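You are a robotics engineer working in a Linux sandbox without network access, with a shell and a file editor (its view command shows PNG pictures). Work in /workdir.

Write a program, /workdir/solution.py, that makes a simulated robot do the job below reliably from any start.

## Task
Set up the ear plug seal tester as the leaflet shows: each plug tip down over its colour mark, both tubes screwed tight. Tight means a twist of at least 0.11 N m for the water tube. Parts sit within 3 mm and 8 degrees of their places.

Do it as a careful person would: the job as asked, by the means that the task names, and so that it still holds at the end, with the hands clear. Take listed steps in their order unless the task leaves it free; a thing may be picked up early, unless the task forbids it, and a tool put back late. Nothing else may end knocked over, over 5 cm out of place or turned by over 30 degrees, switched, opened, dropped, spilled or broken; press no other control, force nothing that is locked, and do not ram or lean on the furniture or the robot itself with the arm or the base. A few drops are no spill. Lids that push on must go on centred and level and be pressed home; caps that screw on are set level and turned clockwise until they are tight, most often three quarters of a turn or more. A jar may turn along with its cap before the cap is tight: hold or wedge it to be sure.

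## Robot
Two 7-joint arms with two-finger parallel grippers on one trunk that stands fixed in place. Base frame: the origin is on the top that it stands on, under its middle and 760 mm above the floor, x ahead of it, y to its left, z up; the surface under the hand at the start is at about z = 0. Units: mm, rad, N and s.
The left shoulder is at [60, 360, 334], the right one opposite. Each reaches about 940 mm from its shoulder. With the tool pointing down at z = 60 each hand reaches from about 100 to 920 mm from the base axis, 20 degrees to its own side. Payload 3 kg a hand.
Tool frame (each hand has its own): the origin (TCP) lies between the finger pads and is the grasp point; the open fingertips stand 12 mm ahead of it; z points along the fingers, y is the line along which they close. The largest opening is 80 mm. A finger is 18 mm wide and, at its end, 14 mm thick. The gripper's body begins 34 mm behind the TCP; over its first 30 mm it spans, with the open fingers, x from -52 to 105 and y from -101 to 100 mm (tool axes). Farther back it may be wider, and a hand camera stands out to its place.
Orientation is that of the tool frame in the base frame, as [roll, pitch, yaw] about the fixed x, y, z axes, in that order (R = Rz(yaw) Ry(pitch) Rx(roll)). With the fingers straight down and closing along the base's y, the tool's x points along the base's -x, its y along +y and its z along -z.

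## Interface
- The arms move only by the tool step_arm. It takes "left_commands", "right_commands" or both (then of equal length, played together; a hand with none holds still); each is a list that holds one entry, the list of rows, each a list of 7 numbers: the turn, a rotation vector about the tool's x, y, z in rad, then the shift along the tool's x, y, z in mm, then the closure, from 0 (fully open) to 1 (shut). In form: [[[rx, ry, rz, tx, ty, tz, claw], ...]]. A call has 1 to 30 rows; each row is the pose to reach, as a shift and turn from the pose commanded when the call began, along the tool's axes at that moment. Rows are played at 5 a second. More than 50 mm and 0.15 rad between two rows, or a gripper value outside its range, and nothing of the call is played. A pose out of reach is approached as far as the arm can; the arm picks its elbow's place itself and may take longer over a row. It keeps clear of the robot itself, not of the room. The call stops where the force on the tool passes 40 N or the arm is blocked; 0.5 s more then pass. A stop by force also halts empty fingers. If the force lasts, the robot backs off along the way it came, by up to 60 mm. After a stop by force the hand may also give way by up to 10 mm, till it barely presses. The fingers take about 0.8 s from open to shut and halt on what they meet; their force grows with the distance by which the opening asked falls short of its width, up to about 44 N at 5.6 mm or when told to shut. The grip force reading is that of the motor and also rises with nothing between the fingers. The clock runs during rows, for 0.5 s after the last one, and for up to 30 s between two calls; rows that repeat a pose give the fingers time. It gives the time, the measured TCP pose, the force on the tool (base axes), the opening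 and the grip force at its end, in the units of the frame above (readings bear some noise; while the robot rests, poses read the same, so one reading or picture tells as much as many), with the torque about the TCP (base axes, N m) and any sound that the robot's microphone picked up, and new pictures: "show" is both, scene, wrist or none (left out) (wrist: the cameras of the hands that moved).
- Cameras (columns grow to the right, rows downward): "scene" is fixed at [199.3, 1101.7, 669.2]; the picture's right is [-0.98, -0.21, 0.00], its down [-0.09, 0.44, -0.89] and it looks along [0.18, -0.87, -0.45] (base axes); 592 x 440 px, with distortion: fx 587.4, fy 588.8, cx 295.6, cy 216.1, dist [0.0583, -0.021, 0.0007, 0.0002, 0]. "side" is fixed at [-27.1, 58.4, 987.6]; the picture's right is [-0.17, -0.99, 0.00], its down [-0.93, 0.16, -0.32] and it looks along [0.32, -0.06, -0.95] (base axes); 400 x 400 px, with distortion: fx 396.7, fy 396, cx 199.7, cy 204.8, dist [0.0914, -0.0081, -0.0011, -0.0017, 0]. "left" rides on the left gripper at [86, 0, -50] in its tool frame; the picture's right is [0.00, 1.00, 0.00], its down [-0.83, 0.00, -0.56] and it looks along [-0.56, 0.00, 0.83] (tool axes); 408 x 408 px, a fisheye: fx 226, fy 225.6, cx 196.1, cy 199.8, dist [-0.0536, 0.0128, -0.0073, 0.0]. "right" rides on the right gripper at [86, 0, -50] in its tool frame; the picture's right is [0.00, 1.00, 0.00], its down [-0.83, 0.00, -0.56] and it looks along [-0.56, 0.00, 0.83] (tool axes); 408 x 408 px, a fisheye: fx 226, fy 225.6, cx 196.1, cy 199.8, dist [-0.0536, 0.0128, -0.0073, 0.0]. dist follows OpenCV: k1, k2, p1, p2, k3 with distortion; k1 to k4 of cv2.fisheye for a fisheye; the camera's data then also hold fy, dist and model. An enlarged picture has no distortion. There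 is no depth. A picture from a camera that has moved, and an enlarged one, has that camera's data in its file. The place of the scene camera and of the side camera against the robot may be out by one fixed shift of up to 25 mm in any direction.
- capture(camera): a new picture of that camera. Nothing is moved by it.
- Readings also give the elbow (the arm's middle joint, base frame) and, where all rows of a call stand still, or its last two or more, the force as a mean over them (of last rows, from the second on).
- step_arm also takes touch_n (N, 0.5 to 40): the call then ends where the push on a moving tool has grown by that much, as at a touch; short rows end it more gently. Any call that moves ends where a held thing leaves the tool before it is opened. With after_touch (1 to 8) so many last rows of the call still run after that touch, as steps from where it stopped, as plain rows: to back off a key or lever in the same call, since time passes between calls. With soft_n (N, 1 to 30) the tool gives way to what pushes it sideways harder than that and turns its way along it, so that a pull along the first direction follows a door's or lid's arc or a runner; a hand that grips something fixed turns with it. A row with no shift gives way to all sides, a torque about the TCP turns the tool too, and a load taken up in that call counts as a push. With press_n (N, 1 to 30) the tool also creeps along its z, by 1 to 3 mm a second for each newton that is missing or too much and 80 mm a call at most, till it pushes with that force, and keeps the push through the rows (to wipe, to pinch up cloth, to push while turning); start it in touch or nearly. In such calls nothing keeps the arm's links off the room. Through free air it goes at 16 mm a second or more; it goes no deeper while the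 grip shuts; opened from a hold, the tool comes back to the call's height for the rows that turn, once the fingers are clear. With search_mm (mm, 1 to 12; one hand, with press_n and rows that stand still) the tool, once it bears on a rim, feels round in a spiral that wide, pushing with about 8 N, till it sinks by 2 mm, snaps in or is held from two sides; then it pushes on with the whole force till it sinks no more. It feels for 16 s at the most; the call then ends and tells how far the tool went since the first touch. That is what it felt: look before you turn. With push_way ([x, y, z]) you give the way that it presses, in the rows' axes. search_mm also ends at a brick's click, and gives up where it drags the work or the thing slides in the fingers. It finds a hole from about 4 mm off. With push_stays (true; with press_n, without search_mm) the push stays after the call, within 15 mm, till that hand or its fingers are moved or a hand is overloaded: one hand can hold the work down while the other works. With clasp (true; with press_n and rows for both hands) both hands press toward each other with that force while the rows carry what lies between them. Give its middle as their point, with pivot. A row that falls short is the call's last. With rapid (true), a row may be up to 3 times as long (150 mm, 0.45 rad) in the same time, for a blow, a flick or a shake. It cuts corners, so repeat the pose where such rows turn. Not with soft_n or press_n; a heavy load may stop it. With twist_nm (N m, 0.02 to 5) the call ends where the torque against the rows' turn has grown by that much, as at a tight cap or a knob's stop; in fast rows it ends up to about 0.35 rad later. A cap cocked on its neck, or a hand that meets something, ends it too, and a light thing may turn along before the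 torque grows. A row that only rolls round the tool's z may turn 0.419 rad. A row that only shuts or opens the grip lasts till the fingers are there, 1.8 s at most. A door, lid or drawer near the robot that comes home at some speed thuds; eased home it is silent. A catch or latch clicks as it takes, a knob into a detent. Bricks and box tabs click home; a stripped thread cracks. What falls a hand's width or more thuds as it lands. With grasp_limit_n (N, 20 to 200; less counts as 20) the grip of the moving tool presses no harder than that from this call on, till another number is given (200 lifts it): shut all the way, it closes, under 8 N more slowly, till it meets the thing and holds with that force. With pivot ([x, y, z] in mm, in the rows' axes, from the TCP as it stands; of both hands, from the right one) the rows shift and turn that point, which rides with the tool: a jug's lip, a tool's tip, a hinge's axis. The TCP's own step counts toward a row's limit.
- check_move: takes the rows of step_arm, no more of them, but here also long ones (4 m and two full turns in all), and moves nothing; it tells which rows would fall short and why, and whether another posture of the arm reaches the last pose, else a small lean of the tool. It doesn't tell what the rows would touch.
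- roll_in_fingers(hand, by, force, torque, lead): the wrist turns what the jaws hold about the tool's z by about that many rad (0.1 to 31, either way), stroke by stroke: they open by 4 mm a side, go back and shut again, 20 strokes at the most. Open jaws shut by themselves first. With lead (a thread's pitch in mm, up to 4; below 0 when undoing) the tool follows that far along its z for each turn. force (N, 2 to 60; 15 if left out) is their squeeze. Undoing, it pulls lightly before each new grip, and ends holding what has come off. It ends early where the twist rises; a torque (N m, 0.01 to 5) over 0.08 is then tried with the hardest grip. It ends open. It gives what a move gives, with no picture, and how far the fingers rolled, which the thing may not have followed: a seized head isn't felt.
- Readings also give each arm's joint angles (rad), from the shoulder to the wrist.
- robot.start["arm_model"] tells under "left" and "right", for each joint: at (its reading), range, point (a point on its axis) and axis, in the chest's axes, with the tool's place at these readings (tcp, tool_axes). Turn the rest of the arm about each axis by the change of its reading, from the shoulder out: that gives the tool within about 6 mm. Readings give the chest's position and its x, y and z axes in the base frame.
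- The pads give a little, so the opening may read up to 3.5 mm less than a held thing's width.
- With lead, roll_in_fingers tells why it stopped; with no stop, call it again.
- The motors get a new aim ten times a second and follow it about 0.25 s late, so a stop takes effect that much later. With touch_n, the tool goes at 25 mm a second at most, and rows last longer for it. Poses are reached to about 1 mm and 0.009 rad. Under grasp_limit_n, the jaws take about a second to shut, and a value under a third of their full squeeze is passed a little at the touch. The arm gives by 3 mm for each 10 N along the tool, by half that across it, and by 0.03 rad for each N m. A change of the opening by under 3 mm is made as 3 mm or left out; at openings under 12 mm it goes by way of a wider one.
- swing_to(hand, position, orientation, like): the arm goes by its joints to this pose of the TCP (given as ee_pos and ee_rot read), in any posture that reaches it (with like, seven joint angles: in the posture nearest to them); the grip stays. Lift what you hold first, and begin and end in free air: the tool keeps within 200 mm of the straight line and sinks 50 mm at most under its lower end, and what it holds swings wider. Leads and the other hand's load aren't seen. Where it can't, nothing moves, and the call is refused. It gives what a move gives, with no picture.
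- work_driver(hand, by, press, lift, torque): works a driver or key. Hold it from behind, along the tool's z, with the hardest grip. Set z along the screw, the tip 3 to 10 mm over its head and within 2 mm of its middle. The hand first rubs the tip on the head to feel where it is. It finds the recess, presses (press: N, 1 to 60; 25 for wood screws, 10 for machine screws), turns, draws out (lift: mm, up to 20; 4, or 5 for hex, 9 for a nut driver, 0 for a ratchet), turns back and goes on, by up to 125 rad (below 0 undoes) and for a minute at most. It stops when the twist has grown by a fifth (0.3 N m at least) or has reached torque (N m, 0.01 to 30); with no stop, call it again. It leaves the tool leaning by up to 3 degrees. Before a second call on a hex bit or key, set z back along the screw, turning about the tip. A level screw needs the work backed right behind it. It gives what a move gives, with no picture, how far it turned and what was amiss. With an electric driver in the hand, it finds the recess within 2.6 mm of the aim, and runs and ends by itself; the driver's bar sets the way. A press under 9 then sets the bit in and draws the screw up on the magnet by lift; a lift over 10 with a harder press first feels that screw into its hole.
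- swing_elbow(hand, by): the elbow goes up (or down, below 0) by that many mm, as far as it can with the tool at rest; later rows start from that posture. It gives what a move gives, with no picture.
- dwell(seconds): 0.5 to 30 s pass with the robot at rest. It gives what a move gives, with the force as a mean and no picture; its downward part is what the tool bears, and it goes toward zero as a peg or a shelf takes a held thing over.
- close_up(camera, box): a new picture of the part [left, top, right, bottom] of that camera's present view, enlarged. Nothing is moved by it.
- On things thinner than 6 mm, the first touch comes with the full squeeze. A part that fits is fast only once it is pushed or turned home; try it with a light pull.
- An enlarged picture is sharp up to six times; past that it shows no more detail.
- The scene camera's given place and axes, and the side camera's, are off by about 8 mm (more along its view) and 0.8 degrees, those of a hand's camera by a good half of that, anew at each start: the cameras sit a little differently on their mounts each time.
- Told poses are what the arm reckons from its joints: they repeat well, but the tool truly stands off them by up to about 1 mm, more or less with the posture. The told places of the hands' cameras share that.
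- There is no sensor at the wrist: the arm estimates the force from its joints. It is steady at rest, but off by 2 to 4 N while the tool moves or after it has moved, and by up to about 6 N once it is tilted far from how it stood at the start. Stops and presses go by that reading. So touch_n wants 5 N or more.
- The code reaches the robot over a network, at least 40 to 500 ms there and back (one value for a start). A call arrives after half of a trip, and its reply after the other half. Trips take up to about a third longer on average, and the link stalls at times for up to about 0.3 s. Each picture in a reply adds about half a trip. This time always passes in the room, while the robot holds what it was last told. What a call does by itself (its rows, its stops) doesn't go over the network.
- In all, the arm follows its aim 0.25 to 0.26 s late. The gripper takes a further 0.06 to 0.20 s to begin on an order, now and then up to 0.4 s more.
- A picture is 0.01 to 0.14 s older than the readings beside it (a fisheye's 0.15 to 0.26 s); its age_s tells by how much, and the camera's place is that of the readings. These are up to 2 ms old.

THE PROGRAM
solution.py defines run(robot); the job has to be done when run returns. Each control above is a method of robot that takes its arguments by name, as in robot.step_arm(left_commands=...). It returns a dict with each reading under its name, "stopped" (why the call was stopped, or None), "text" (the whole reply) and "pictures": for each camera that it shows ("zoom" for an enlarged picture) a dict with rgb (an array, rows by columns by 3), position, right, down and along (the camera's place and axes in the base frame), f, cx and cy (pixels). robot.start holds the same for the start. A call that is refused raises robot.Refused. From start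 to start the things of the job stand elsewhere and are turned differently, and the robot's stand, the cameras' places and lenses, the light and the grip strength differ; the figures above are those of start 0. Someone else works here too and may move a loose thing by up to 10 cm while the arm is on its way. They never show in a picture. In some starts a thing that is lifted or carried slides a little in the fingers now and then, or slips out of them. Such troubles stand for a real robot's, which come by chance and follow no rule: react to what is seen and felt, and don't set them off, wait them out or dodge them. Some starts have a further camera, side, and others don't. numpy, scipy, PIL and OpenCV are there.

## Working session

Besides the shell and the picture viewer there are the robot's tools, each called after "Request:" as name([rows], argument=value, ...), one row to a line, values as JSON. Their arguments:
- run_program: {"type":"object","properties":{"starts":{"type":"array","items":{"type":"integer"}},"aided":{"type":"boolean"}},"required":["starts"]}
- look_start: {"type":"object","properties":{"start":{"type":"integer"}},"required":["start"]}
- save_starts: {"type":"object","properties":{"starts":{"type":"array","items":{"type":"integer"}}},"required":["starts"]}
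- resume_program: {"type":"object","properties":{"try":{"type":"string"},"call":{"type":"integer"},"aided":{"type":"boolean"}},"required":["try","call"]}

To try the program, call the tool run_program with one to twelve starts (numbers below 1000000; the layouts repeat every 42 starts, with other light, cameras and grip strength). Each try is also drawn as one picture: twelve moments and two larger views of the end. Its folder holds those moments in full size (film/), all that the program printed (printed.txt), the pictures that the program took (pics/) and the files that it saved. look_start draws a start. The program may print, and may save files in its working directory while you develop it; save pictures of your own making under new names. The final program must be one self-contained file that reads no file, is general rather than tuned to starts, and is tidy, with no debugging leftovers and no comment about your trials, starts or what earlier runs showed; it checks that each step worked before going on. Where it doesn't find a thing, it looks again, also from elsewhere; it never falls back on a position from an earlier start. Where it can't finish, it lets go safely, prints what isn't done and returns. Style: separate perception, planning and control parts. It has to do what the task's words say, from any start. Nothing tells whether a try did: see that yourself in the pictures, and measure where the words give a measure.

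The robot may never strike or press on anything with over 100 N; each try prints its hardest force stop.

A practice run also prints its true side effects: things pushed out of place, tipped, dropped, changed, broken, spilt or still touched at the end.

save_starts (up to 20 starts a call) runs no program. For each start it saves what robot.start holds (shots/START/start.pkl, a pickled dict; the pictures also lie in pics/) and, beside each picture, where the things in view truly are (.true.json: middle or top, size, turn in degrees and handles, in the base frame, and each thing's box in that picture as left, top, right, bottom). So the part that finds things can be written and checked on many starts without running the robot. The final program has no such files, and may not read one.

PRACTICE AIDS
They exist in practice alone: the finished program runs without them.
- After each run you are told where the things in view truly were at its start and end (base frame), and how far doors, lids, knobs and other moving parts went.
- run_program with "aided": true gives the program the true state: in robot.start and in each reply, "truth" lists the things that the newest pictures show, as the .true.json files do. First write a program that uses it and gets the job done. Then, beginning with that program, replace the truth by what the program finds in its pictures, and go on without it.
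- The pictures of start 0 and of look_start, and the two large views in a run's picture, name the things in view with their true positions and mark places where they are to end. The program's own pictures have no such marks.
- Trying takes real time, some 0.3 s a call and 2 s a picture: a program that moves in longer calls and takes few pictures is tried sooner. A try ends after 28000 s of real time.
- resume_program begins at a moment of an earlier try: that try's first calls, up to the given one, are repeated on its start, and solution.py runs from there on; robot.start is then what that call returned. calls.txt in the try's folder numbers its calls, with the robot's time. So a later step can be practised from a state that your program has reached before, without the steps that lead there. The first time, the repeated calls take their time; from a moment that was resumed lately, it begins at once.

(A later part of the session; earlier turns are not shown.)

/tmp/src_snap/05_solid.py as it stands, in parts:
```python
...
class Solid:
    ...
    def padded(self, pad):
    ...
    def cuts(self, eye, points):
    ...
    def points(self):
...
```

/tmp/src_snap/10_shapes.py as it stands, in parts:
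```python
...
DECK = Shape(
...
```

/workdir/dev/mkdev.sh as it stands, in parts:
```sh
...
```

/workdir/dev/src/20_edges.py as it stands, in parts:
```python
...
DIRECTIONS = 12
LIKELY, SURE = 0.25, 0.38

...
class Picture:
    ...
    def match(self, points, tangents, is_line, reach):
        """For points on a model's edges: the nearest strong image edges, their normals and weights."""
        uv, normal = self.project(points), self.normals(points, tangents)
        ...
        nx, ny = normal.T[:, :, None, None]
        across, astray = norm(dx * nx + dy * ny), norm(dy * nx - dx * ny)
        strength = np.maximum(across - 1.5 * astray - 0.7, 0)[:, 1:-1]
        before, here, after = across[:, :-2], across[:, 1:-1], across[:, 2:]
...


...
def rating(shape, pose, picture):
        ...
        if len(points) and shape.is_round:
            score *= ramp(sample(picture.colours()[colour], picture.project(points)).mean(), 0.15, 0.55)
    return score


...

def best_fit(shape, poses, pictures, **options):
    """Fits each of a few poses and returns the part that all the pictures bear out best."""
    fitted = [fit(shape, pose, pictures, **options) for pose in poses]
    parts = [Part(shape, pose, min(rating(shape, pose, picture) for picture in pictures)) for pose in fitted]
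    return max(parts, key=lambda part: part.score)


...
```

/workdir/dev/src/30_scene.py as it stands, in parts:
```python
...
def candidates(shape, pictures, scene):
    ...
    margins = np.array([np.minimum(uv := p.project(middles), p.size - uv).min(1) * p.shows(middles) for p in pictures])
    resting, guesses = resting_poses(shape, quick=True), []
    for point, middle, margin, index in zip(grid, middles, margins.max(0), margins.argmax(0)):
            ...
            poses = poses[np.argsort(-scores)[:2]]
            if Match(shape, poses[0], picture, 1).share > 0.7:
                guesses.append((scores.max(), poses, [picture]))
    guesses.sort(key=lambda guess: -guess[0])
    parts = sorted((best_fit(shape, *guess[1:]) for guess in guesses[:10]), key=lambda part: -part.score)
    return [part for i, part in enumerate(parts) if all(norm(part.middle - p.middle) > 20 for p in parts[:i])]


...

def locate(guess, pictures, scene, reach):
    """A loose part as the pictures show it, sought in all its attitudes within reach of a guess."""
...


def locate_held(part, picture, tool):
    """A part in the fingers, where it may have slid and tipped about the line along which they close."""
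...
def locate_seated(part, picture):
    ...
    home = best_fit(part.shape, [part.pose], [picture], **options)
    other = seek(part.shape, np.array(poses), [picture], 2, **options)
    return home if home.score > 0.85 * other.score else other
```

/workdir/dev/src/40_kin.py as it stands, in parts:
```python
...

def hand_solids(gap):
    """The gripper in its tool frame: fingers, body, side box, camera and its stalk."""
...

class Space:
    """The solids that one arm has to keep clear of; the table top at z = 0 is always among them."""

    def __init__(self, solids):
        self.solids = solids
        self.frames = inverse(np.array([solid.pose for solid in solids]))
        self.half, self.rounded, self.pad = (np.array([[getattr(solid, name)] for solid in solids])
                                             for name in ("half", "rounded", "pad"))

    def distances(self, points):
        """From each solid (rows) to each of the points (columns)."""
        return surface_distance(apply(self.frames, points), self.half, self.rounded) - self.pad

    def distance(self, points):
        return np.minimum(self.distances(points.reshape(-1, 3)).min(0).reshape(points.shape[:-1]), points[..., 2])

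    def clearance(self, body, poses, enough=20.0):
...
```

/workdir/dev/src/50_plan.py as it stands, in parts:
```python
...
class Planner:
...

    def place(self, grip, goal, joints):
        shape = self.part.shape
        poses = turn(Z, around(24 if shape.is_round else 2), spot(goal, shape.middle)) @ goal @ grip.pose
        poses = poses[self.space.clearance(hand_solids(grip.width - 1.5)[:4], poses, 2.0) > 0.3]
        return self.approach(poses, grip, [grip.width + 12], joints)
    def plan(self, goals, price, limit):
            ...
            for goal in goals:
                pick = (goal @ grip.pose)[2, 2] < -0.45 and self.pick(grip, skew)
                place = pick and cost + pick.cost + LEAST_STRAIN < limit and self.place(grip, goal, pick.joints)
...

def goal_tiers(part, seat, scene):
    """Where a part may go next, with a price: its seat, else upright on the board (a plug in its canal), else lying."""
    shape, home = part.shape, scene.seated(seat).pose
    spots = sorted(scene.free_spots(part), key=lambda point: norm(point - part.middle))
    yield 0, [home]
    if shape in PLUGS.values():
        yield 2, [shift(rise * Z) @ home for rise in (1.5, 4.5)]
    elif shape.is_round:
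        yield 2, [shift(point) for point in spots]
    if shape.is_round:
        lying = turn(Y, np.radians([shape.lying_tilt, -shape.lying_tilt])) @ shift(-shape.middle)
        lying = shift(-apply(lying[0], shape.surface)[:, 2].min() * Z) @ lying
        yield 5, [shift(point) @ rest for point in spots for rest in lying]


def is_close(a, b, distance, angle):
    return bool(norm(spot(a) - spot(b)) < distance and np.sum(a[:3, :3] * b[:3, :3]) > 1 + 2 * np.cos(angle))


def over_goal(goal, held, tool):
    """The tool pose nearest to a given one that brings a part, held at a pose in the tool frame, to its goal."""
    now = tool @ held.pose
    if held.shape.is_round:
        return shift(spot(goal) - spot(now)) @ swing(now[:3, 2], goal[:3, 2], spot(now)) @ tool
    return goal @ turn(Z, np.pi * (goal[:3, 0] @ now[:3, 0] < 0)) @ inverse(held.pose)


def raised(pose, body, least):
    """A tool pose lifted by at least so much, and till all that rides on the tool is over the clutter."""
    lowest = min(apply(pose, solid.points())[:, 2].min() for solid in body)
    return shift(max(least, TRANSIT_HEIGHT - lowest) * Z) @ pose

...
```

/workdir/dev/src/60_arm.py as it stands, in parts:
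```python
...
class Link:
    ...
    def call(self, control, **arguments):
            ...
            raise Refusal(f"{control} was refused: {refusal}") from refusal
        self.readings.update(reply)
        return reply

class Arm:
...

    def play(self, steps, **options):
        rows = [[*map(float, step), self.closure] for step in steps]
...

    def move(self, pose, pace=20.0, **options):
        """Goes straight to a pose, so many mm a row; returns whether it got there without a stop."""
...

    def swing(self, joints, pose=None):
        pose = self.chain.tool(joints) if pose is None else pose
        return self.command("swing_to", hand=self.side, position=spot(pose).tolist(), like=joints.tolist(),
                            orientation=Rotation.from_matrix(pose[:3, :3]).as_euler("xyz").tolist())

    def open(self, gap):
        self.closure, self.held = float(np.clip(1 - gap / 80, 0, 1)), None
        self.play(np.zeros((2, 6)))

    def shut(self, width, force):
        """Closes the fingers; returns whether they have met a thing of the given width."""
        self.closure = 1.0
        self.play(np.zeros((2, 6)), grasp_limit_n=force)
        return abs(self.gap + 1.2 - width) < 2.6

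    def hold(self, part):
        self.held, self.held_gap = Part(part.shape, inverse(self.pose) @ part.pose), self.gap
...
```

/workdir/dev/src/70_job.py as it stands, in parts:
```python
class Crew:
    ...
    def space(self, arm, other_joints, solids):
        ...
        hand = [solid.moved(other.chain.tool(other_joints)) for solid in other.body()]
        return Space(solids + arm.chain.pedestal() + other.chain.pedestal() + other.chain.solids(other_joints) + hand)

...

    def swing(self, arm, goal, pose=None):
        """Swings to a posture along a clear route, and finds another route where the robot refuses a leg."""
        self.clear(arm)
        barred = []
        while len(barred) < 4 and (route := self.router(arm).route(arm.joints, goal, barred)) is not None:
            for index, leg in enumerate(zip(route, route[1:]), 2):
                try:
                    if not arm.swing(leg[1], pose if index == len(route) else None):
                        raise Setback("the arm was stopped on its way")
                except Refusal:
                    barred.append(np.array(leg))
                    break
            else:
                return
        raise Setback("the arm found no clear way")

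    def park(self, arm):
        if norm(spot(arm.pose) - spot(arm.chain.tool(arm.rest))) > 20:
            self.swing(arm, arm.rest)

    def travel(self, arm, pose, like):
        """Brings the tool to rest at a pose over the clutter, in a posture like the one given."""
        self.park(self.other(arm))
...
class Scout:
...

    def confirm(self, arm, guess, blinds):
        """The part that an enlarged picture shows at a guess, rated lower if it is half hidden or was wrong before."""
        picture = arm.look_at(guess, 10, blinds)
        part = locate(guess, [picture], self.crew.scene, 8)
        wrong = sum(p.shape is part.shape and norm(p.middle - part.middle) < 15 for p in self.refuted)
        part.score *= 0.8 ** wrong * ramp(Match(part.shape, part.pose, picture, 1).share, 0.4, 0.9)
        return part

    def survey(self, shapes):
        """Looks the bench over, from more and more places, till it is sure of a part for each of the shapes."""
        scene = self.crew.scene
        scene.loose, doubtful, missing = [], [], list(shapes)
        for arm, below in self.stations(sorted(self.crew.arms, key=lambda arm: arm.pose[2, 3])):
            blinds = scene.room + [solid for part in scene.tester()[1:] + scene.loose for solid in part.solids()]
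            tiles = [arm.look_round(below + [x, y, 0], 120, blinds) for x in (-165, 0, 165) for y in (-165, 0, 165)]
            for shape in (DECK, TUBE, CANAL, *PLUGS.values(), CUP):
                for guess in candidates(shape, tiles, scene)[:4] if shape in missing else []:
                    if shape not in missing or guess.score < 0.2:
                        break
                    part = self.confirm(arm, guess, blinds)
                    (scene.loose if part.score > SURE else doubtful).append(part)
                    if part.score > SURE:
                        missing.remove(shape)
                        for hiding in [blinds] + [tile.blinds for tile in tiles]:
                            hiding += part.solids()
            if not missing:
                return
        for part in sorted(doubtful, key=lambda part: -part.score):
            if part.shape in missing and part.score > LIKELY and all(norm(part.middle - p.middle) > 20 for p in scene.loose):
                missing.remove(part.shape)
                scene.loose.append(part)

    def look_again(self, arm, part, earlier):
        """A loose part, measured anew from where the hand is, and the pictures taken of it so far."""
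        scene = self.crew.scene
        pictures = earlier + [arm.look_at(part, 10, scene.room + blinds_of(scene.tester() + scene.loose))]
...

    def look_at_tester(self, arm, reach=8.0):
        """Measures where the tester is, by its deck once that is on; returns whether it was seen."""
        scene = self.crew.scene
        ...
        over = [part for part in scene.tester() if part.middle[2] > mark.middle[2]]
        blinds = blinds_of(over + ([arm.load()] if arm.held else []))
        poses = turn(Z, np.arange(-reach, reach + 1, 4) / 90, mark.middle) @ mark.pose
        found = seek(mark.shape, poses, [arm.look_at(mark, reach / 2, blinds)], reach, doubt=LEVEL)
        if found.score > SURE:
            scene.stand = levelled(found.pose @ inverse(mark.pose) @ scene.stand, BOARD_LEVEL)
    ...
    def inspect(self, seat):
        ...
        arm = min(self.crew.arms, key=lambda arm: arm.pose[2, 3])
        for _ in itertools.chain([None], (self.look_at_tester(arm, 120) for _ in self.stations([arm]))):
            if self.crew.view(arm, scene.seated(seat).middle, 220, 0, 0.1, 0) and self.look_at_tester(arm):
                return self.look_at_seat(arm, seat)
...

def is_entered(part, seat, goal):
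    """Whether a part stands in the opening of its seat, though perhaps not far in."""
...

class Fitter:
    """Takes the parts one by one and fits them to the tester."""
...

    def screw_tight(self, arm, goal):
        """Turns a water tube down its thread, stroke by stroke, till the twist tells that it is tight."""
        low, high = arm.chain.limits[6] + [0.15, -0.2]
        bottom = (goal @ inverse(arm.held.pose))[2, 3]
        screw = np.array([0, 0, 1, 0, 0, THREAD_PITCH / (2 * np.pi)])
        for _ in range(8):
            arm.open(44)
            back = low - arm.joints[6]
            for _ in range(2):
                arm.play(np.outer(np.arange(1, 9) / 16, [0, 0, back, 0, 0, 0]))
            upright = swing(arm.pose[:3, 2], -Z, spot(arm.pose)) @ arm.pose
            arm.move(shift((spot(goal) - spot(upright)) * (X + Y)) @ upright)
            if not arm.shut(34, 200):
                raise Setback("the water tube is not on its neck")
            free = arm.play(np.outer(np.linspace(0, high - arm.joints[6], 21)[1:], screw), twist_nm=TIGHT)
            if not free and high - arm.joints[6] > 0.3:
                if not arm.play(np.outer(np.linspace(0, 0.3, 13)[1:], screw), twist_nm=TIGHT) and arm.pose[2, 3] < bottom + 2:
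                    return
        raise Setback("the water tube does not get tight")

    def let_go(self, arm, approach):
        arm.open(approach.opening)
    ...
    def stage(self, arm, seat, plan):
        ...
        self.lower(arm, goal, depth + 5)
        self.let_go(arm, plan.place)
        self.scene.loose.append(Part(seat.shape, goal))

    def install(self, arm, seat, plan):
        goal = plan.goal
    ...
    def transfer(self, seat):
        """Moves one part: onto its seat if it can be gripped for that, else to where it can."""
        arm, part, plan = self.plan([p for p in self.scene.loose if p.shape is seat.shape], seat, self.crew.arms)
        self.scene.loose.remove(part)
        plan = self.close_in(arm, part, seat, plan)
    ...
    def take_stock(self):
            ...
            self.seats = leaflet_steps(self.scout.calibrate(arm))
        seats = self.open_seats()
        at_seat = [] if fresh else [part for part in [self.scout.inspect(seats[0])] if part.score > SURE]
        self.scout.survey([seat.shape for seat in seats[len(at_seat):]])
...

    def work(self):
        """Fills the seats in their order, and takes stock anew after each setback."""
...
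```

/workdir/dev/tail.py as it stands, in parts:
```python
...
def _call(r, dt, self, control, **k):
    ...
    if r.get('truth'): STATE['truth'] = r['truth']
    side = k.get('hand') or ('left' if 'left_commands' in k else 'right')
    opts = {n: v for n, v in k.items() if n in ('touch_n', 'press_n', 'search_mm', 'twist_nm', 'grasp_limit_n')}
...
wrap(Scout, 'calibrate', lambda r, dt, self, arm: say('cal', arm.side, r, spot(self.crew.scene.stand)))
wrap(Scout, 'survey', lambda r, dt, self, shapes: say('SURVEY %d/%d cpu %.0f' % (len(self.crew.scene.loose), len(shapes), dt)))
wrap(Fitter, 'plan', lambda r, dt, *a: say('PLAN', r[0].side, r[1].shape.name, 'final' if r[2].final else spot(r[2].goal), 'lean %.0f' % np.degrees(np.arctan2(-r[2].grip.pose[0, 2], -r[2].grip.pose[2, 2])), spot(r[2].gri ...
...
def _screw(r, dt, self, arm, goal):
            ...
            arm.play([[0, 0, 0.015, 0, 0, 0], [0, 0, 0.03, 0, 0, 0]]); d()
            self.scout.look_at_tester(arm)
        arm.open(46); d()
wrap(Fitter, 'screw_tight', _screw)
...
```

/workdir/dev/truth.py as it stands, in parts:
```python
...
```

View /workdir/tmp/a.png

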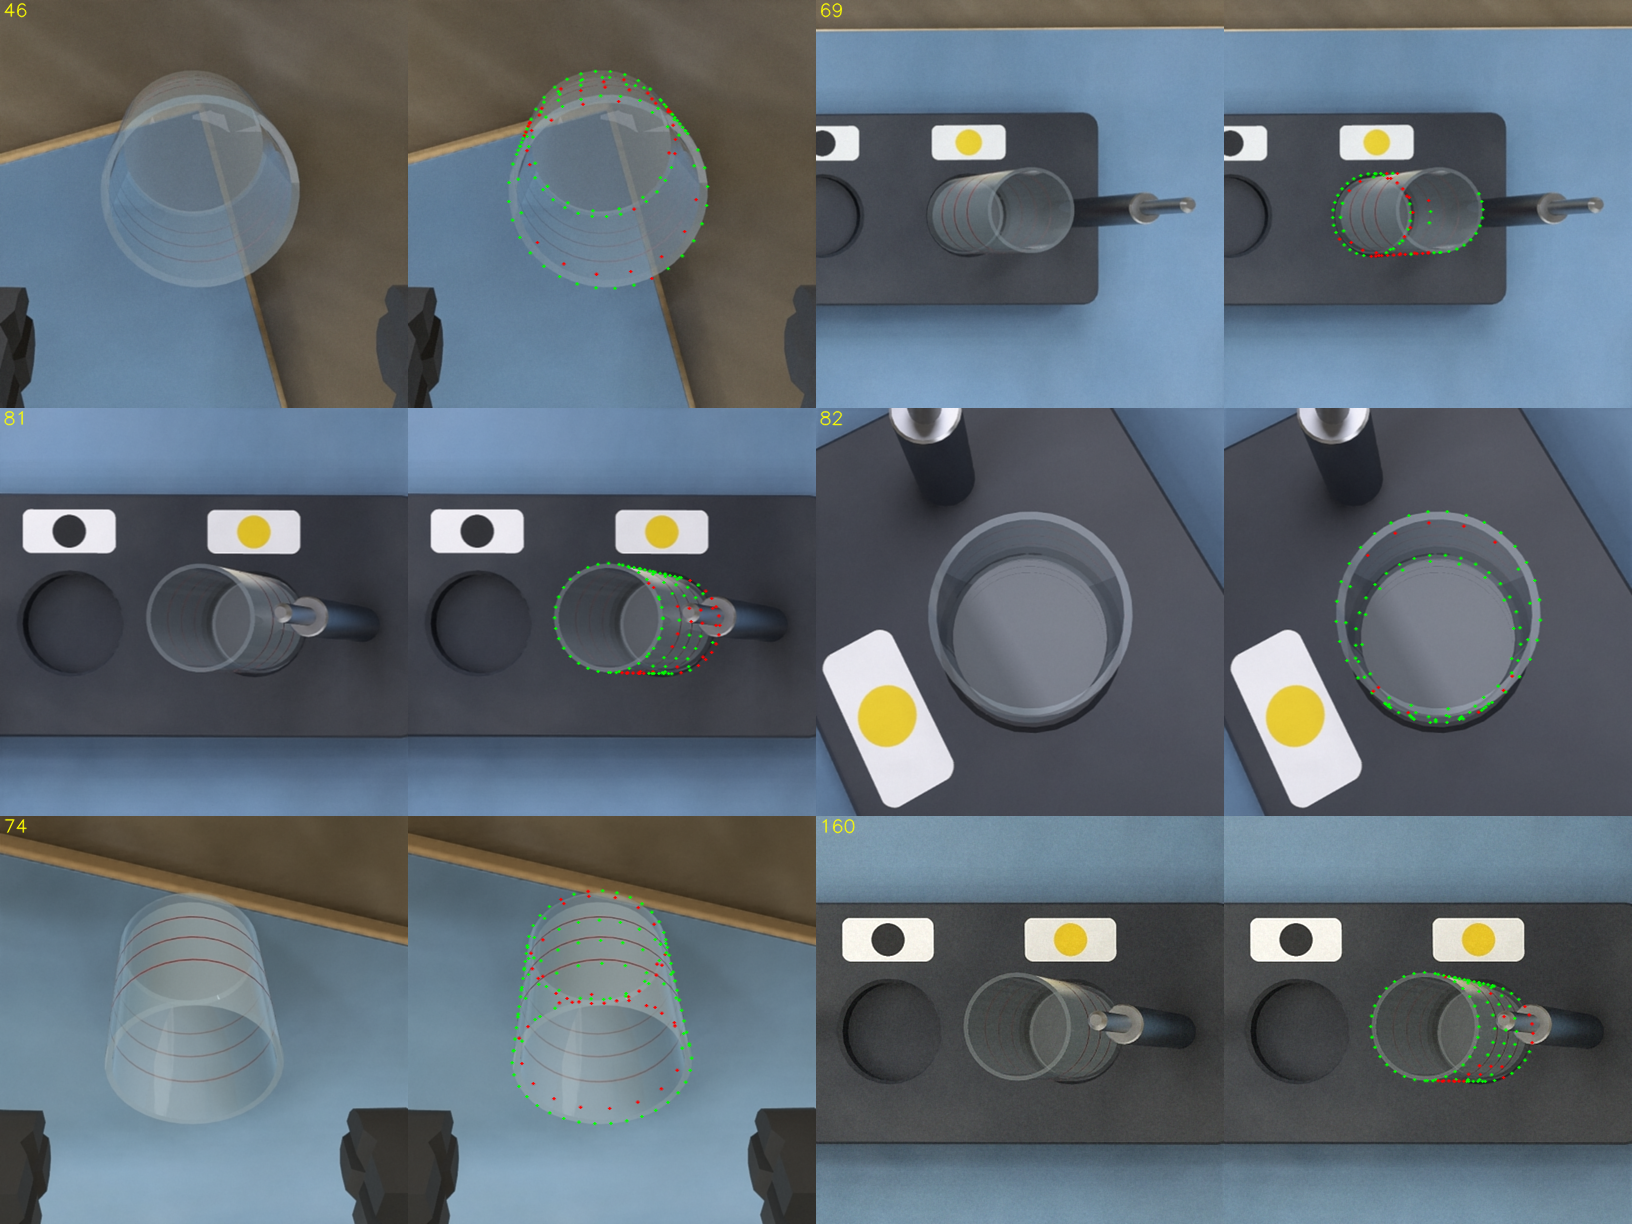

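```bash
cd /workdir/dev && export OMP_NUM_THREADS=1; python - <<'E'
from ed import *
sub('20','''        across, astray = norm(dx * nx + dy * ny), norm(dy * nx - dx * ny)
''','''        across = norm(np.maximum(dx * nx + dy * ny, np.where(is_line, 0, -np.inf)[:, None, None]))
        astray = norm(dy * nx - dx * ny)
''')
sub('20','''"""For points on a model's edges: the nearest strong image edges, their normals and weights."""''','''"""For points on a model's edges: the nearest strong image edges or dark lines, their normals and weights."""''')
sub('20','.mean(), 0.15, 0.55)','.mean(), 0.1, 0.32)')
E
python an4.py | tail -5; python an1.py | grep -E "cup|tube" | cut -c1-75
```

```text
('loc', np.True_, np.False_) 9 [-0.03 -0.02 -0.01  0.05  0.09] [-0.04 -0.03 -0.02  0.05  0.07]
('loc', np.False_, np.False_) 81 [-0.02  0.03  0.05  0.1   0.19] [-0.03  0.02  0.04  0.07  0.14]
('held', np.False_, np.False_) 42 [0.01 0.03 0.08 0.12 0.22] [-0.04 -0.02  0.    0.04  0.16]
('seat', np.False_, np.False_) 20 [0.07 0.1  0.11 0.15 0.18] [0.01 0.02 0.05 0.07 0.14]
('loc', np.False_, np.True_) 1 [-0.01 -0.01 -0.01 -0.01 -0.01] [-0.05 -0.05 -0.05 -0.05 -0.05]
('drip cup', 'held', 'N') 1 edge [0.41 0.41 0.41 0.41 0.41] col [1. 1. 1. 1
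('drip cup', 'held', 'T') 41 edge [0.28 0.28 0.36 0.5  0.53] col [1. 1. 1. 
('drip cup', 'loc', 'F') 67 edge [0.09 0.16 0.28 0.36 0.64] col [1. 1. 1. 1
('drip cup', 'loc', 'N') 13 edge [0.37 0.4  0.5  0.63 0.69] col [1. 1. 1. 1
('drip cup', 'loc', 'T') 84 edge [0.32 0.39 0.49 0.62 0.69] col [1. 1. 1. 1
('drip cup', 'seat', 'F') 10 edge [0.23 0.23 0.26 0.29 0.29] col [1. 1. 1. 
('drip cup', 'seat', 'N') 1 edge [0.54 0.54 0.54 0.54 0.54] col [1. 1. 1. 1
('drip cup', 'seat', 'T') 19 edge [0.46 0.46 0.52 0.55 0.56] col [1. 1. 1. 
('water tube', 'held', 'T') 16 edge [0.23 0.39 0.53 0.59 0.59] col [0.45 0.
('water tube', 'loc', 'F') 17 edge [0.11 0.12 0.22 0.27 0.33] col [0. 0. 1.
('water tube', 'loc', 'N') 3 edge [0.34 0.34 0.34 0.6  0.62] col [0.41 0.43
('water tube', 'loc', 'T') 192 edge [0.28 0.47 0.56 0.62 0.7 ] col [0.27 0.
('water tube', 'seat', 'F') 1 edge [0.09 0.09 0.09 0.09 0.09] col [0.17 0.1
('water tube', 'seat', 'N') 4 edge [0.41 0.41 0.42 0.42 0.42] col [0.42 0.4
('water tube', 'seat', 'T') 17 edge [0.52 0.53 0.57 0.6  0.65] col [0.36 0.
```

```bash
cd /workdir/dev && export OMP_NUM_THREADS=1; cat > an6.py <<'E'
from lib import *
D=pickle.load(open('/workdir/tmp/set.pkl','rb')); ims=[]; R=[]; flip=turn(X,np.pi,CUP.middle)
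for d in D:
    if d['name']!='drip cup' or d['err']>3 or d['tag']!='held': continue
    P=pic(d['e']); p=locate_held(Part(CUP,d['guess']),P,d['e']['tool']); q=best_fit(CUP,[p.pose],[P])
    R.append([d['score'],p.score,q.score,*(p.middle-Part(CUP,d['pose']).middle),*(q.middle-p.middle)])
    if len(R)%10==1: ims+=[draw(P,[p],1,'%.2f'%p.score),draw(P,[q],1,'%.2f'%q.score)]
print(np.percentile(R,[0,20,50,80,100],axis=0))
mont(ims[:8],4,'../tmp/a.png',1)
E
python an6.py
```

```text
[[ 0.43  0.42  0.42 -0.35 -0.67 -0.15 -0.66 -1.01 -0.98]
 [ 0.47  0.46  0.47 -0.01 -0.01 -0.   -0.44 -0.63 -0.77]
 [ 0.51  0.51  0.5  -0.   -0.   -0.   -0.13 -0.03 -0.57]
 [ 0.54  0.54  0.54  0.01  0.    0.    0.39  0.73 -0.28]
 [ 0.59  0.59  0.59  0.06  0.28  0.64  0.55  1.08  0.25]]
```

View /workdir/tmp/a.png

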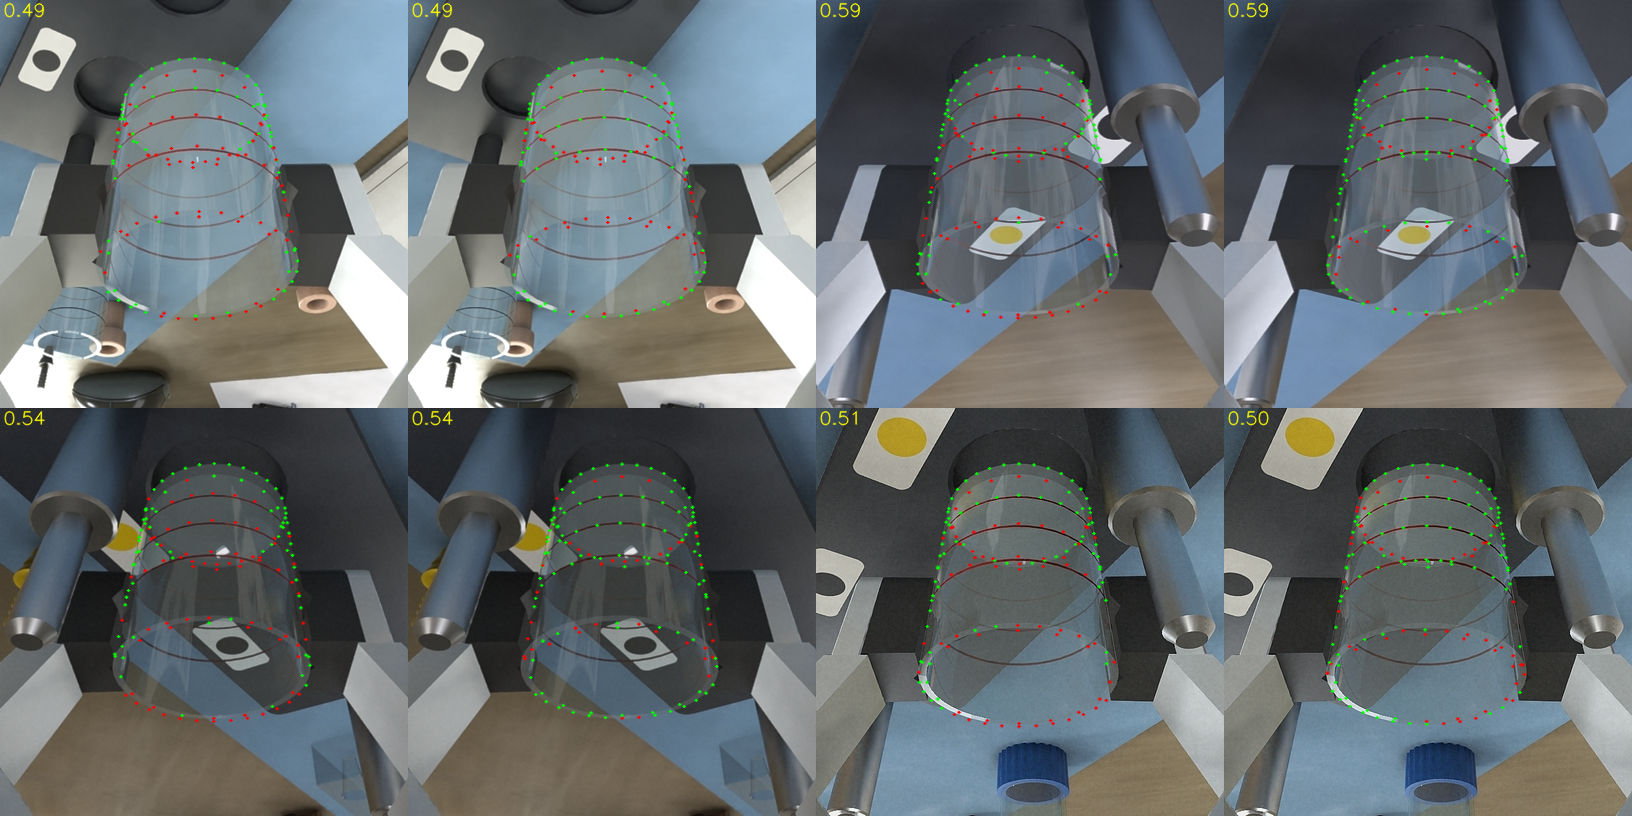

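```bash
cd /workdir/dev && export OMP_NUM_THREADS=1; python - <<'E'
from ed import *
# ---- perception
sub('20','LIKELY, SURE = 0.25, 0.38','LIKELY, SURE = 0.27, 0.36')
sub('20','''    """Fits each of a few poses and returns the part that all the pictures bear out best."""
    fitted = [fit(shape, pose, pictures, **options) for pose in poses]
    parts = [Part(shape, pose, min(rating(shape, pose, picture) for picture in pictures)) for pose in fitted]
    return max(parts, key=lambda part: part.score)
''','''    """Fits each of a few poses and returns the part that all the pictures bear out best."""
    fitted = [fit(shape, pose, pictures, **options) for pose in poses]
    return likeliest(Part(shape, pose, min(rating(shape, pose, picture) for picture in pictures)) for pose in fitted)
''')
sub('20','''def best_fit(shape''','''def likeliest(parts):
    """The best rated of some parts; one that stands on its head has to be rated clearly better."""
    return max(parts, key=lambda part: part.score * (0.85 if part.axis[2] < -0.5 else 1))


def best_fit(shape''')
span('30','def locate(guess','def locate_held','''def both_ways(shape, pose):
    """A pose and, for a cup, whose ends look much alike, the pose with its ends swapped."""
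    return pose @ turn(X, [0, np.pi] if shape is CUP else [0], shape.middle)


def locate(guess, pictures, scene, reach):
    """A loose part as the pictures show it, sought in all its attitudes within reach of a guess."""
    shape, resting = guess.shape, resting_poses(guess.shape)
    free = seek(shape, shift(guess.middle - spot(resting, shape.middle)) @ resting, pictures, reach, 4)
    free = likeliest([free, seek(shape, guess.pose[None], pictures, reach)])
    free = likeliest([free, seek(shape, both_ways(shape, free.pose), pictures, 3)])
    flat = seek(shape, both_ways(shape, steadied(free, pictures[-1].eye, scene)), pictures, 8, doubt=LEVEL)
    return flat if flat.score > 0.85 * free.score else free


def credibility(part, picture, known):
    """From 0 to 1: low for a part that is half hidden, is seen against a known part, or would stand inside one."""
    solids = [solid for other in known for solid in other.solids()]
    core = (part.surface() + part.middle) / 2
    if any(solid.distance(core).min() < -2 for solid in solids):
        return 0.0
    beyond = part.middle + 300 * unit(part.middle - picture.eye)
    backed = any(solid.cuts(picture.eye, beyond) for solid in solids)
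    return (0.55 if backed else 1) * ramp(Match(part.shape, part.pose, picture, 1).share, 0.4, 0.9)


''')
sub('30','''    other = seek(part.shape, np.array(poses), [picture], 2, **options)
''','''    other = likeliest([seek(part.shape, np.array(poses), [picture], 2, **options),
                       best_fit(part.shape, shift(np.outer([3, 6, 9], Z)) @ part.pose, [picture], **options)])
''')
# ---- planning
span('40','class Space:','    def distances','''class Space:
    """The solids that one arm has to keep clear of; the table top at z = 0 is always among them.

    The hand keeps further off the robot's own body than the links do, as the robot demands.
    """

    def __init__(self, solids, robot=()):
        self.solids = solids + [solid.padded(SELF_CLEARANCE) for solid in robot]
        self.leeway = SELF_CLEARANCE * (np.arange(len(self.solids)) >= len(solids))[:, None]
        self.frames = inverse(np.array([solid.pose for solid in self.solids]))
        self.half, self.rounded, self.pad = (np.array([[getattr(solid, name)] for solid in self.solids])
                                             for name in ("half", "rounded", "pad"))

''')
sub('40','''        return np.minimum(self.distances(points.reshape(-1, 3)).min(0).reshape(points.shape[:-1]), points[..., 2])
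''','''        """How far points on the arm's links stay from everything."""
        gaps = self.distances(points.reshape(-1, 3)) + self.leeway
        return np.minimum(gaps.min(0).reshape(points.shape[:-1]), points[..., 2])
''')
sub('40','''def hand_solids(gap)''','''SELF_CLEARANCE = 28.0


def hand_solids(gap)''')
sub('50','''    def place(self, grip, goal, joints):
        shape = self.part.shape
        poses = turn(Z, around(24 if shape.is_round else 2), spot(goal, shape.middle)) @ goal @ grip.pose
''','''    def place(self, grip, goal, joints):
        poses = goal @ grip.pose
''')
sub('50','(goal @ grip.pose)[2, 2] < -0.45','(goal[0] @ grip.pose)[2, 2] < -0.45')
span('50','def goal_tiers','def is_close','''def goal_tiers(part, seat, scene):
    """Where a part may go next, with a price; each goal is a set of poses that differ by a turn about the vertical.

    Best is its seat, then upright on the board (a plug in its canal), then lying with its top away from the robot.
    """
    shape, home = part.shape, scene.seated(seat).pose
    spins = turn(Z, around(24 if shape.is_round else 2))
    yield 0, [home @ spins]
    if not shape.is_round or (seat.thread and is_entered(part, seat, home)):
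        return
    spots = sorted(scene.free_spots(part), key=lambda point: norm(point - part.middle))
    stands = [shift(rise * Z) @ home for rise in (1.5, 4.5)] if shape in PLUGS.values() else map(shift, spots)
    yield 2, [pose @ spins for pose in stands]
    lying = turn(Y, np.radians(shape.lying_tilt)) @ turn(Z, [0, np.pi]) @ shift(-shape.middle)
    lying = shift(-apply(lying[0], shape.surface)[:, 2].min() * Z) @ lying
    for price, headings in ((8, spins[:, 0, 0] > 0.6), (11, spins[:, 0, 0] > -0.3)):
        yield price, [shift(point) @ spins[headings] @ rest for point in spots for rest in lying]


def is_entered(part, seat, goal):
    """Whether a part stands in the opening of its seat, though perhaps not far in."""
    offset = spot(part.pose) - spot(goal)
    return norm(offset[:2]) < 4 and offset[2] < seat.depth and angle_between(part.axis, Z) < 0.2


def is_home(part, goal):
    offset = part.middle - spot(goal, part.shape.middle)
    return part.score > SURE and norm(offset) < 2.6 and angle_between(part.axis, goal[:3, 2]) < 0.11


''')
span('70','def is_entered','class Fitter','')
# ---- control
span('60','    def play(self','    def move(self','''    def rows(self, steps):
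        return {f"{self.side}_commands": [[[*map(float, step), self.closure] for step in steps]]}

    def play(self, steps, **options):
        return self.command("step_arm", **self.rows(steps), **options)

    def trace(self, poses):
        """Goes through poses that lie close together; returns whether it got there without a stop."""
        for stretch in np.array_split(poses, 1 + len(poses) // 25):
            steps = [to_step(inverse(self.pose) @ pose) for pose in stretch]
            if "fall short" in self.link.call("check_move", **self.rows(steps))["text"]:
                raise Refusal("the arm would fall short")
            if not self.play(steps):
                return False
        return True

''')
span('60','    def swing(self','    def open(self','''    def swing(self, joints, pose=None):
        """Goes by the joints to a posture; where the robot will not, the tool is led along the same path."""
        pose = self.chain.tool(joints) if pose is None else pose
        try:
            return self.command("swing_to", hand=self.side, position=spot(pose).tolist(), like=joints.tolist(),
                                orientation=Rotation.from_matrix(pose[:3, :3]).as_euler("xyz").tolist())
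        except Refusal:
            path = np.linspace(self.joints, joints, 2 + int(norm(joints - self.joints) / 0.04))
            return self.trace(np.r_[self.chain.tool(path[1:]), pose[None]])

    def roll_range(self):
        """How far the tool can roll about its z from where it is: back (below 0) and on."""
        sense = np.sign(self.chain.axes[6] @ self.chain.tool_at[:3, 2])
        return np.sort(sense * (self.chain.limits[6] - self.joints[6])) + [0.15, -0.2]

''')
sub('60','''        self.readings.update(reply)
''','''        self.readings.update({name: value for name, value in reply.items() if value is not None})
''')
sub('70','''        return Space(solids + arm.chain.pedestal() + other.chain.pedestal() + other.chain.solids(other_joints) + hand)''','''        return Space(solids, arm.chain.pedestal() + other.chain.pedestal() + other.chain.solids(other_joints) + hand)''')
span('70','    def swing(self','    def park','''    def swing(self, arm, goal, pose=None):
        """Swings to a posture leg by leg, with a new route where a leg is refused or ends in another posture."""
        self.clear(arm)
        barred = []
        for _ in range(6):
            route = self.router(arm).route(arm.joints, goal, barred)
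            if route is None:
                break
            for index, leg in enumerate(zip(route, route[1:]), 2):
                try:
                    if not arm.swing(leg[1], pose if index == len(route) else None):
                        raise Setback("the arm was stopped on its way")
                except Refusal:
                    barred.append(np.array(leg))
                    break
                if index == len(route):
                    return
                if np.abs(arm.joints - leg[1])[[1, 3, 4, 5]].max() > 0.3:
                    break
        raise Setback("the arm found no clear way")

''')
span('70','    def confirm(self','    def look_again','''    def confirm(self, arm, guess, blinds):
        """The part that an enlarged picture shows at a guess, rated lower if it is unlikely or was wrong before."""
        scene = self.crew.scene
        picture = arm.look_at(guess, 10, blinds)
        part = locate(guess, [picture], scene, 8)
        wrong = sum(p.shape is part.shape and norm(p.middle - part.middle) < 15 for p in self.refuted)
        part.score *= 0.8 ** wrong * credibility(part, picture, scene.tester() + scene.loose)
        return part

    def survey(self, shapes, known):
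        """Looks the bench over, from more and more places, till it is sure of a part for each of the shapes."""
        scene = self.crew.scene
        scene.loose, doubtful, missing = list(known), [], list(shapes)
        stations = self.stations(sorted(self.crew.arms, key=lambda arm: arm.pose[2, 3]))
        while missing and (station := next(stations, None)):
            arm, below = station
            blinds = scene.room + [solid for part in scene.tester()[1:] + scene.loose for solid in part.solids()]
            tiles = [arm.look_round(below + [x, y, 0], 120, blinds) for x in (-165, 0, 165) for y in (-165, 0, 165)]
            for shape in (DECK, TUBE, CANAL, *PLUGS.values(), CUP):
                for guess in candidates(shape, tiles, scene)[:4] if shape in missing else []:
                    if shape not in missing or guess.score < 0.17:
                        break
                    part = self.confirm(arm, guess, blinds)
                    (scene.loose if part.score > SURE else doubtful).append(part)
                    if part.score > SURE:
                        missing.remove(shape)
                        for hiding in [blinds] + [tile.blinds for tile in tiles]:
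                            hiding += part.solids()
        for part in sorted(doubtful, key=lambda part: -part.score):
            apart = all(norm(part.middle - other.middle) > 20 for other in scene.loose)
            if part.shape in missing and part.score > LIKELY and apart:
                missing.remove(part.shape)
                scene.loose.append(part)

''')
span('30','    guesses.sort(key','    return [part for i, part','''    parts = []
    for _, poses, picture in sorted(guesses, key=lambda guess: -guess[0])[:10]:
        parts.append(best_fit(shape, poses, [picture]))
        parts[-1].score *= credibility(parts[-1], picture, known)
    parts.sort(key=lambda part: -part.score)
''')
sub('30','''            if Match(shape, poses[0], picture, 1).share > 0.7:
                guesses.append((scores.max(), poses, [picture]))
''','''            weight = credibility(Part(shape, poses[0]), picture, known)
            if weight > 0.3:
                guesses.append((weight * scores.max(), poses, picture))
''')
sub('30','resting, guesses = resting_poses(shape, quick=True), []','resting, known, guesses = resting_poses(shape, quick=True), scene.tester() + scene.loose, []')
sub('70','''        found = seek(mark.shape, poses, [arm.look_at(mark, reach / 2, blinds)], reach, doubt=LEVEL)
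''','''        pictures = [arm.look_at(mark, reach / 2, blinds)]
        found = likeliest([best_fit(mark.shape, [mark.pose], pictures, doubt=LEVEL),
                           seek(mark.shape, poses, pictures, reach, doubt=LEVEL)])
''')
sub('70','''        scene = self.crew.scene
        return locate_seated(scene.seated(seat), arm.look_at(scene.seated(seat), 9, blinds_of(scene.tester())))
''','''        part = self.crew.scene.seated(seat)
        others = [other for other in self.crew.scene.tester() if norm(other.middle - part.middle) > 1]
        return locate_seated(part, arm.look_at(part, 9, blinds_of(others)))
''')
span('70','    def screw_tight','    def let_go','''    def screw_tight(self, arm, goal):
        """Turns a water tube down its thread, stroke by stroke, till the twist tells that it is tight."""
        bottom = (goal @ inverse(arm.held.pose))[2, 3]
        screw = np.array([0, 0, 1, 0, 0, THREAD_PITCH / (2 * np.pi)])
        for _ in range(8):
            arm.open(44)
            back = arm.roll_range()[0]
            for _ in range(2):
                arm.play(np.outer(np.arange(1, 9) / 16, [0, 0, back, 0, 0, 0]))
            upright = swing(arm.pose[:3, 2], -Z, spot(arm.pose)) @ arm.pose
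            arm.move(shift((spot(goal) - spot(upright)) * (X + Y)) @ upright)
            if not arm.shut(34, 200):
                raise Setback("the water tube is not on its neck")
            free = arm.play(np.outer(np.linspace(0, arm.roll_range()[1], 21)[1:], screw), twist_nm=TIGHT)
            if not free and arm.roll_range()[1] > 0.3:
                free = arm.play(np.outer(np.linspace(0, 0.3, 13)[1:], screw), twist_nm=TIGHT)
                if not free and arm.pose[2, 3] < bottom + 2:
                    return
        raise Setback("the water tube does not get tight")

''')
sub('70','''        self.let_go(arm, plan.place)
        self.scene.loose.append(Part(seat.shape, goal))
''','''        self.let_go(arm, plan.place)
        self.scene.loose.append(Part(seat.shape, goal))
        self.shunned.append(plan.pick.pose)
''')
sub('70','''        self.scout.look_at_tester(arm)
        if not is_home(''','''        if seat.shape is not DECK:
            self.scout.look_at_tester(arm)
        if not is_home(''')
span('70','        seats = self.open_seats()\n        at_seat','    def work','''        askew = [] if fresh else self.check_seats()
        missing = [seat.shape for seat in self.open_seats()]
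        for part in askew:
            missing.remove(part.shape)
        self.scout.survey(missing, askew)

    def check_seats(self):
        """Looks at the seat filled last and at the next one; returns the parts that are there but not home."""
        filled, askew = self.scene.filled, []
        for seat in filled[-1:] + self.open_seats()[:1]:
            part = self.scout.inspect(seat)
            home = is_home(part, self.scene.seated(seat).pose)
            if seat in filled and not home:
                filled.remove(seat)
            elif seat not in filled and home and not seat.thread:
                filled.append(seat)
            if seat not in filled and part.score > SURE:
                askew.append(part)
        return askew

''')
sub('70','''        arm, part, plan = self.plan([p for p in self.scene.loose if p.shape is seat.shape], seat, self.crew.arms)
''','''        parts = [part for part in self.scene.loose if part.shape is seat.shape]
        at_seat = [part for part in parts if norm(part.middle - self.scene.seated(seat).middle) < 30]
        arm, part, plan = self.plan(at_seat or parts, seat, self.crew.arms)
''')
sub('tail.py','self, shapes: say','self, shapes, known: say')
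sub('tail.py',"""    side = k.get('hand')""","""    if control == 'check_move': return say('CHECK', r['text'][:200].replace('\\n', ' '))
    side = k.get('hand')""")
E
sh mkdev.sh; python - <<'E'
import pickle,glob
print(open('/workdir/dev/t_chk.py').read()[:600])
E
```

```text
from lib import *
from truth import *
import re
st=start(1)
ch={h:Chain(st['arm_model'][h],shift(st['chest position'])) for h in('left','right')}
D=pickle.load(open('../runs/017_start1/chk.pkl','rb'))
R=[]
for sg,yaw,y,z,lean,q,poses,t in D:
    m=re.search(r'short: rows? (\d+).*?\(row (\d+): (.*?); short by ([\d.]+) mm and ([\d.]+)',t)
    k=int(m.group(1))-1 if m else len(poses); R.append((sg,yaw,y,z,lean,k,m.group(3) if m else '',poses,t))
if __name__=='__main__':
    print(collections.Counter((r[0],r[6][:34]) for r in R)); print(R[5][-1])
    for sg in (-1,1):
        ped=Space(ch['left' i
```

```bash
cd /workdir/dev && export OMP_NUM_THREADS=1; python - <<'E'
from ed import *
sub('70','''    def look_at_tester(self, arm, reach=8.0):
        """Measures where the tester is, by its deck once that is on; returns whether it was seen."""''','''    def look_at_tester(self, arm, seat=None, reach=8.0):
        """Measures where the tester is, past what may be at a seat; returns whether it was seen."""''')
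sub('70','''blinds_of(over + ([arm.load()] if arm.held else []))''','''blinds_of(over + ([arm.load()] if arm.held else [scene.seated(seat)]))''')
sub('70','self.look_at_tester(arm, 120)','self.look_at_tester(arm, seat, 120)')
sub('70','0, 0.1, 0) and self.look_at_tester(arm):','0, 0.1, 0) and self.look_at_tester(arm, seat):')
sub('70','''        if seat.shape is not DECK:
            self.scout.look_at_tester(arm)
''','''        self.scout.look_at_tester(arm, seat)
''')
sub('70','part.score > LIKELY and apart','part.score > FAINT and apart')
sub('70','guess.score < 0.17','guess.score < 0.8 * FAINT')
sub('20','LIKELY, SURE = 0.27, 0.36','FAINT, LIKELY, SURE = 0.2, 0.27, 0.36')
sub('tail.py','self.scout.look_at_tester(arm)','self.scout.look_at_tester(arm, self.open_seats()[0])')
E
sh mkdev.sh
```

```text
(no output)
```

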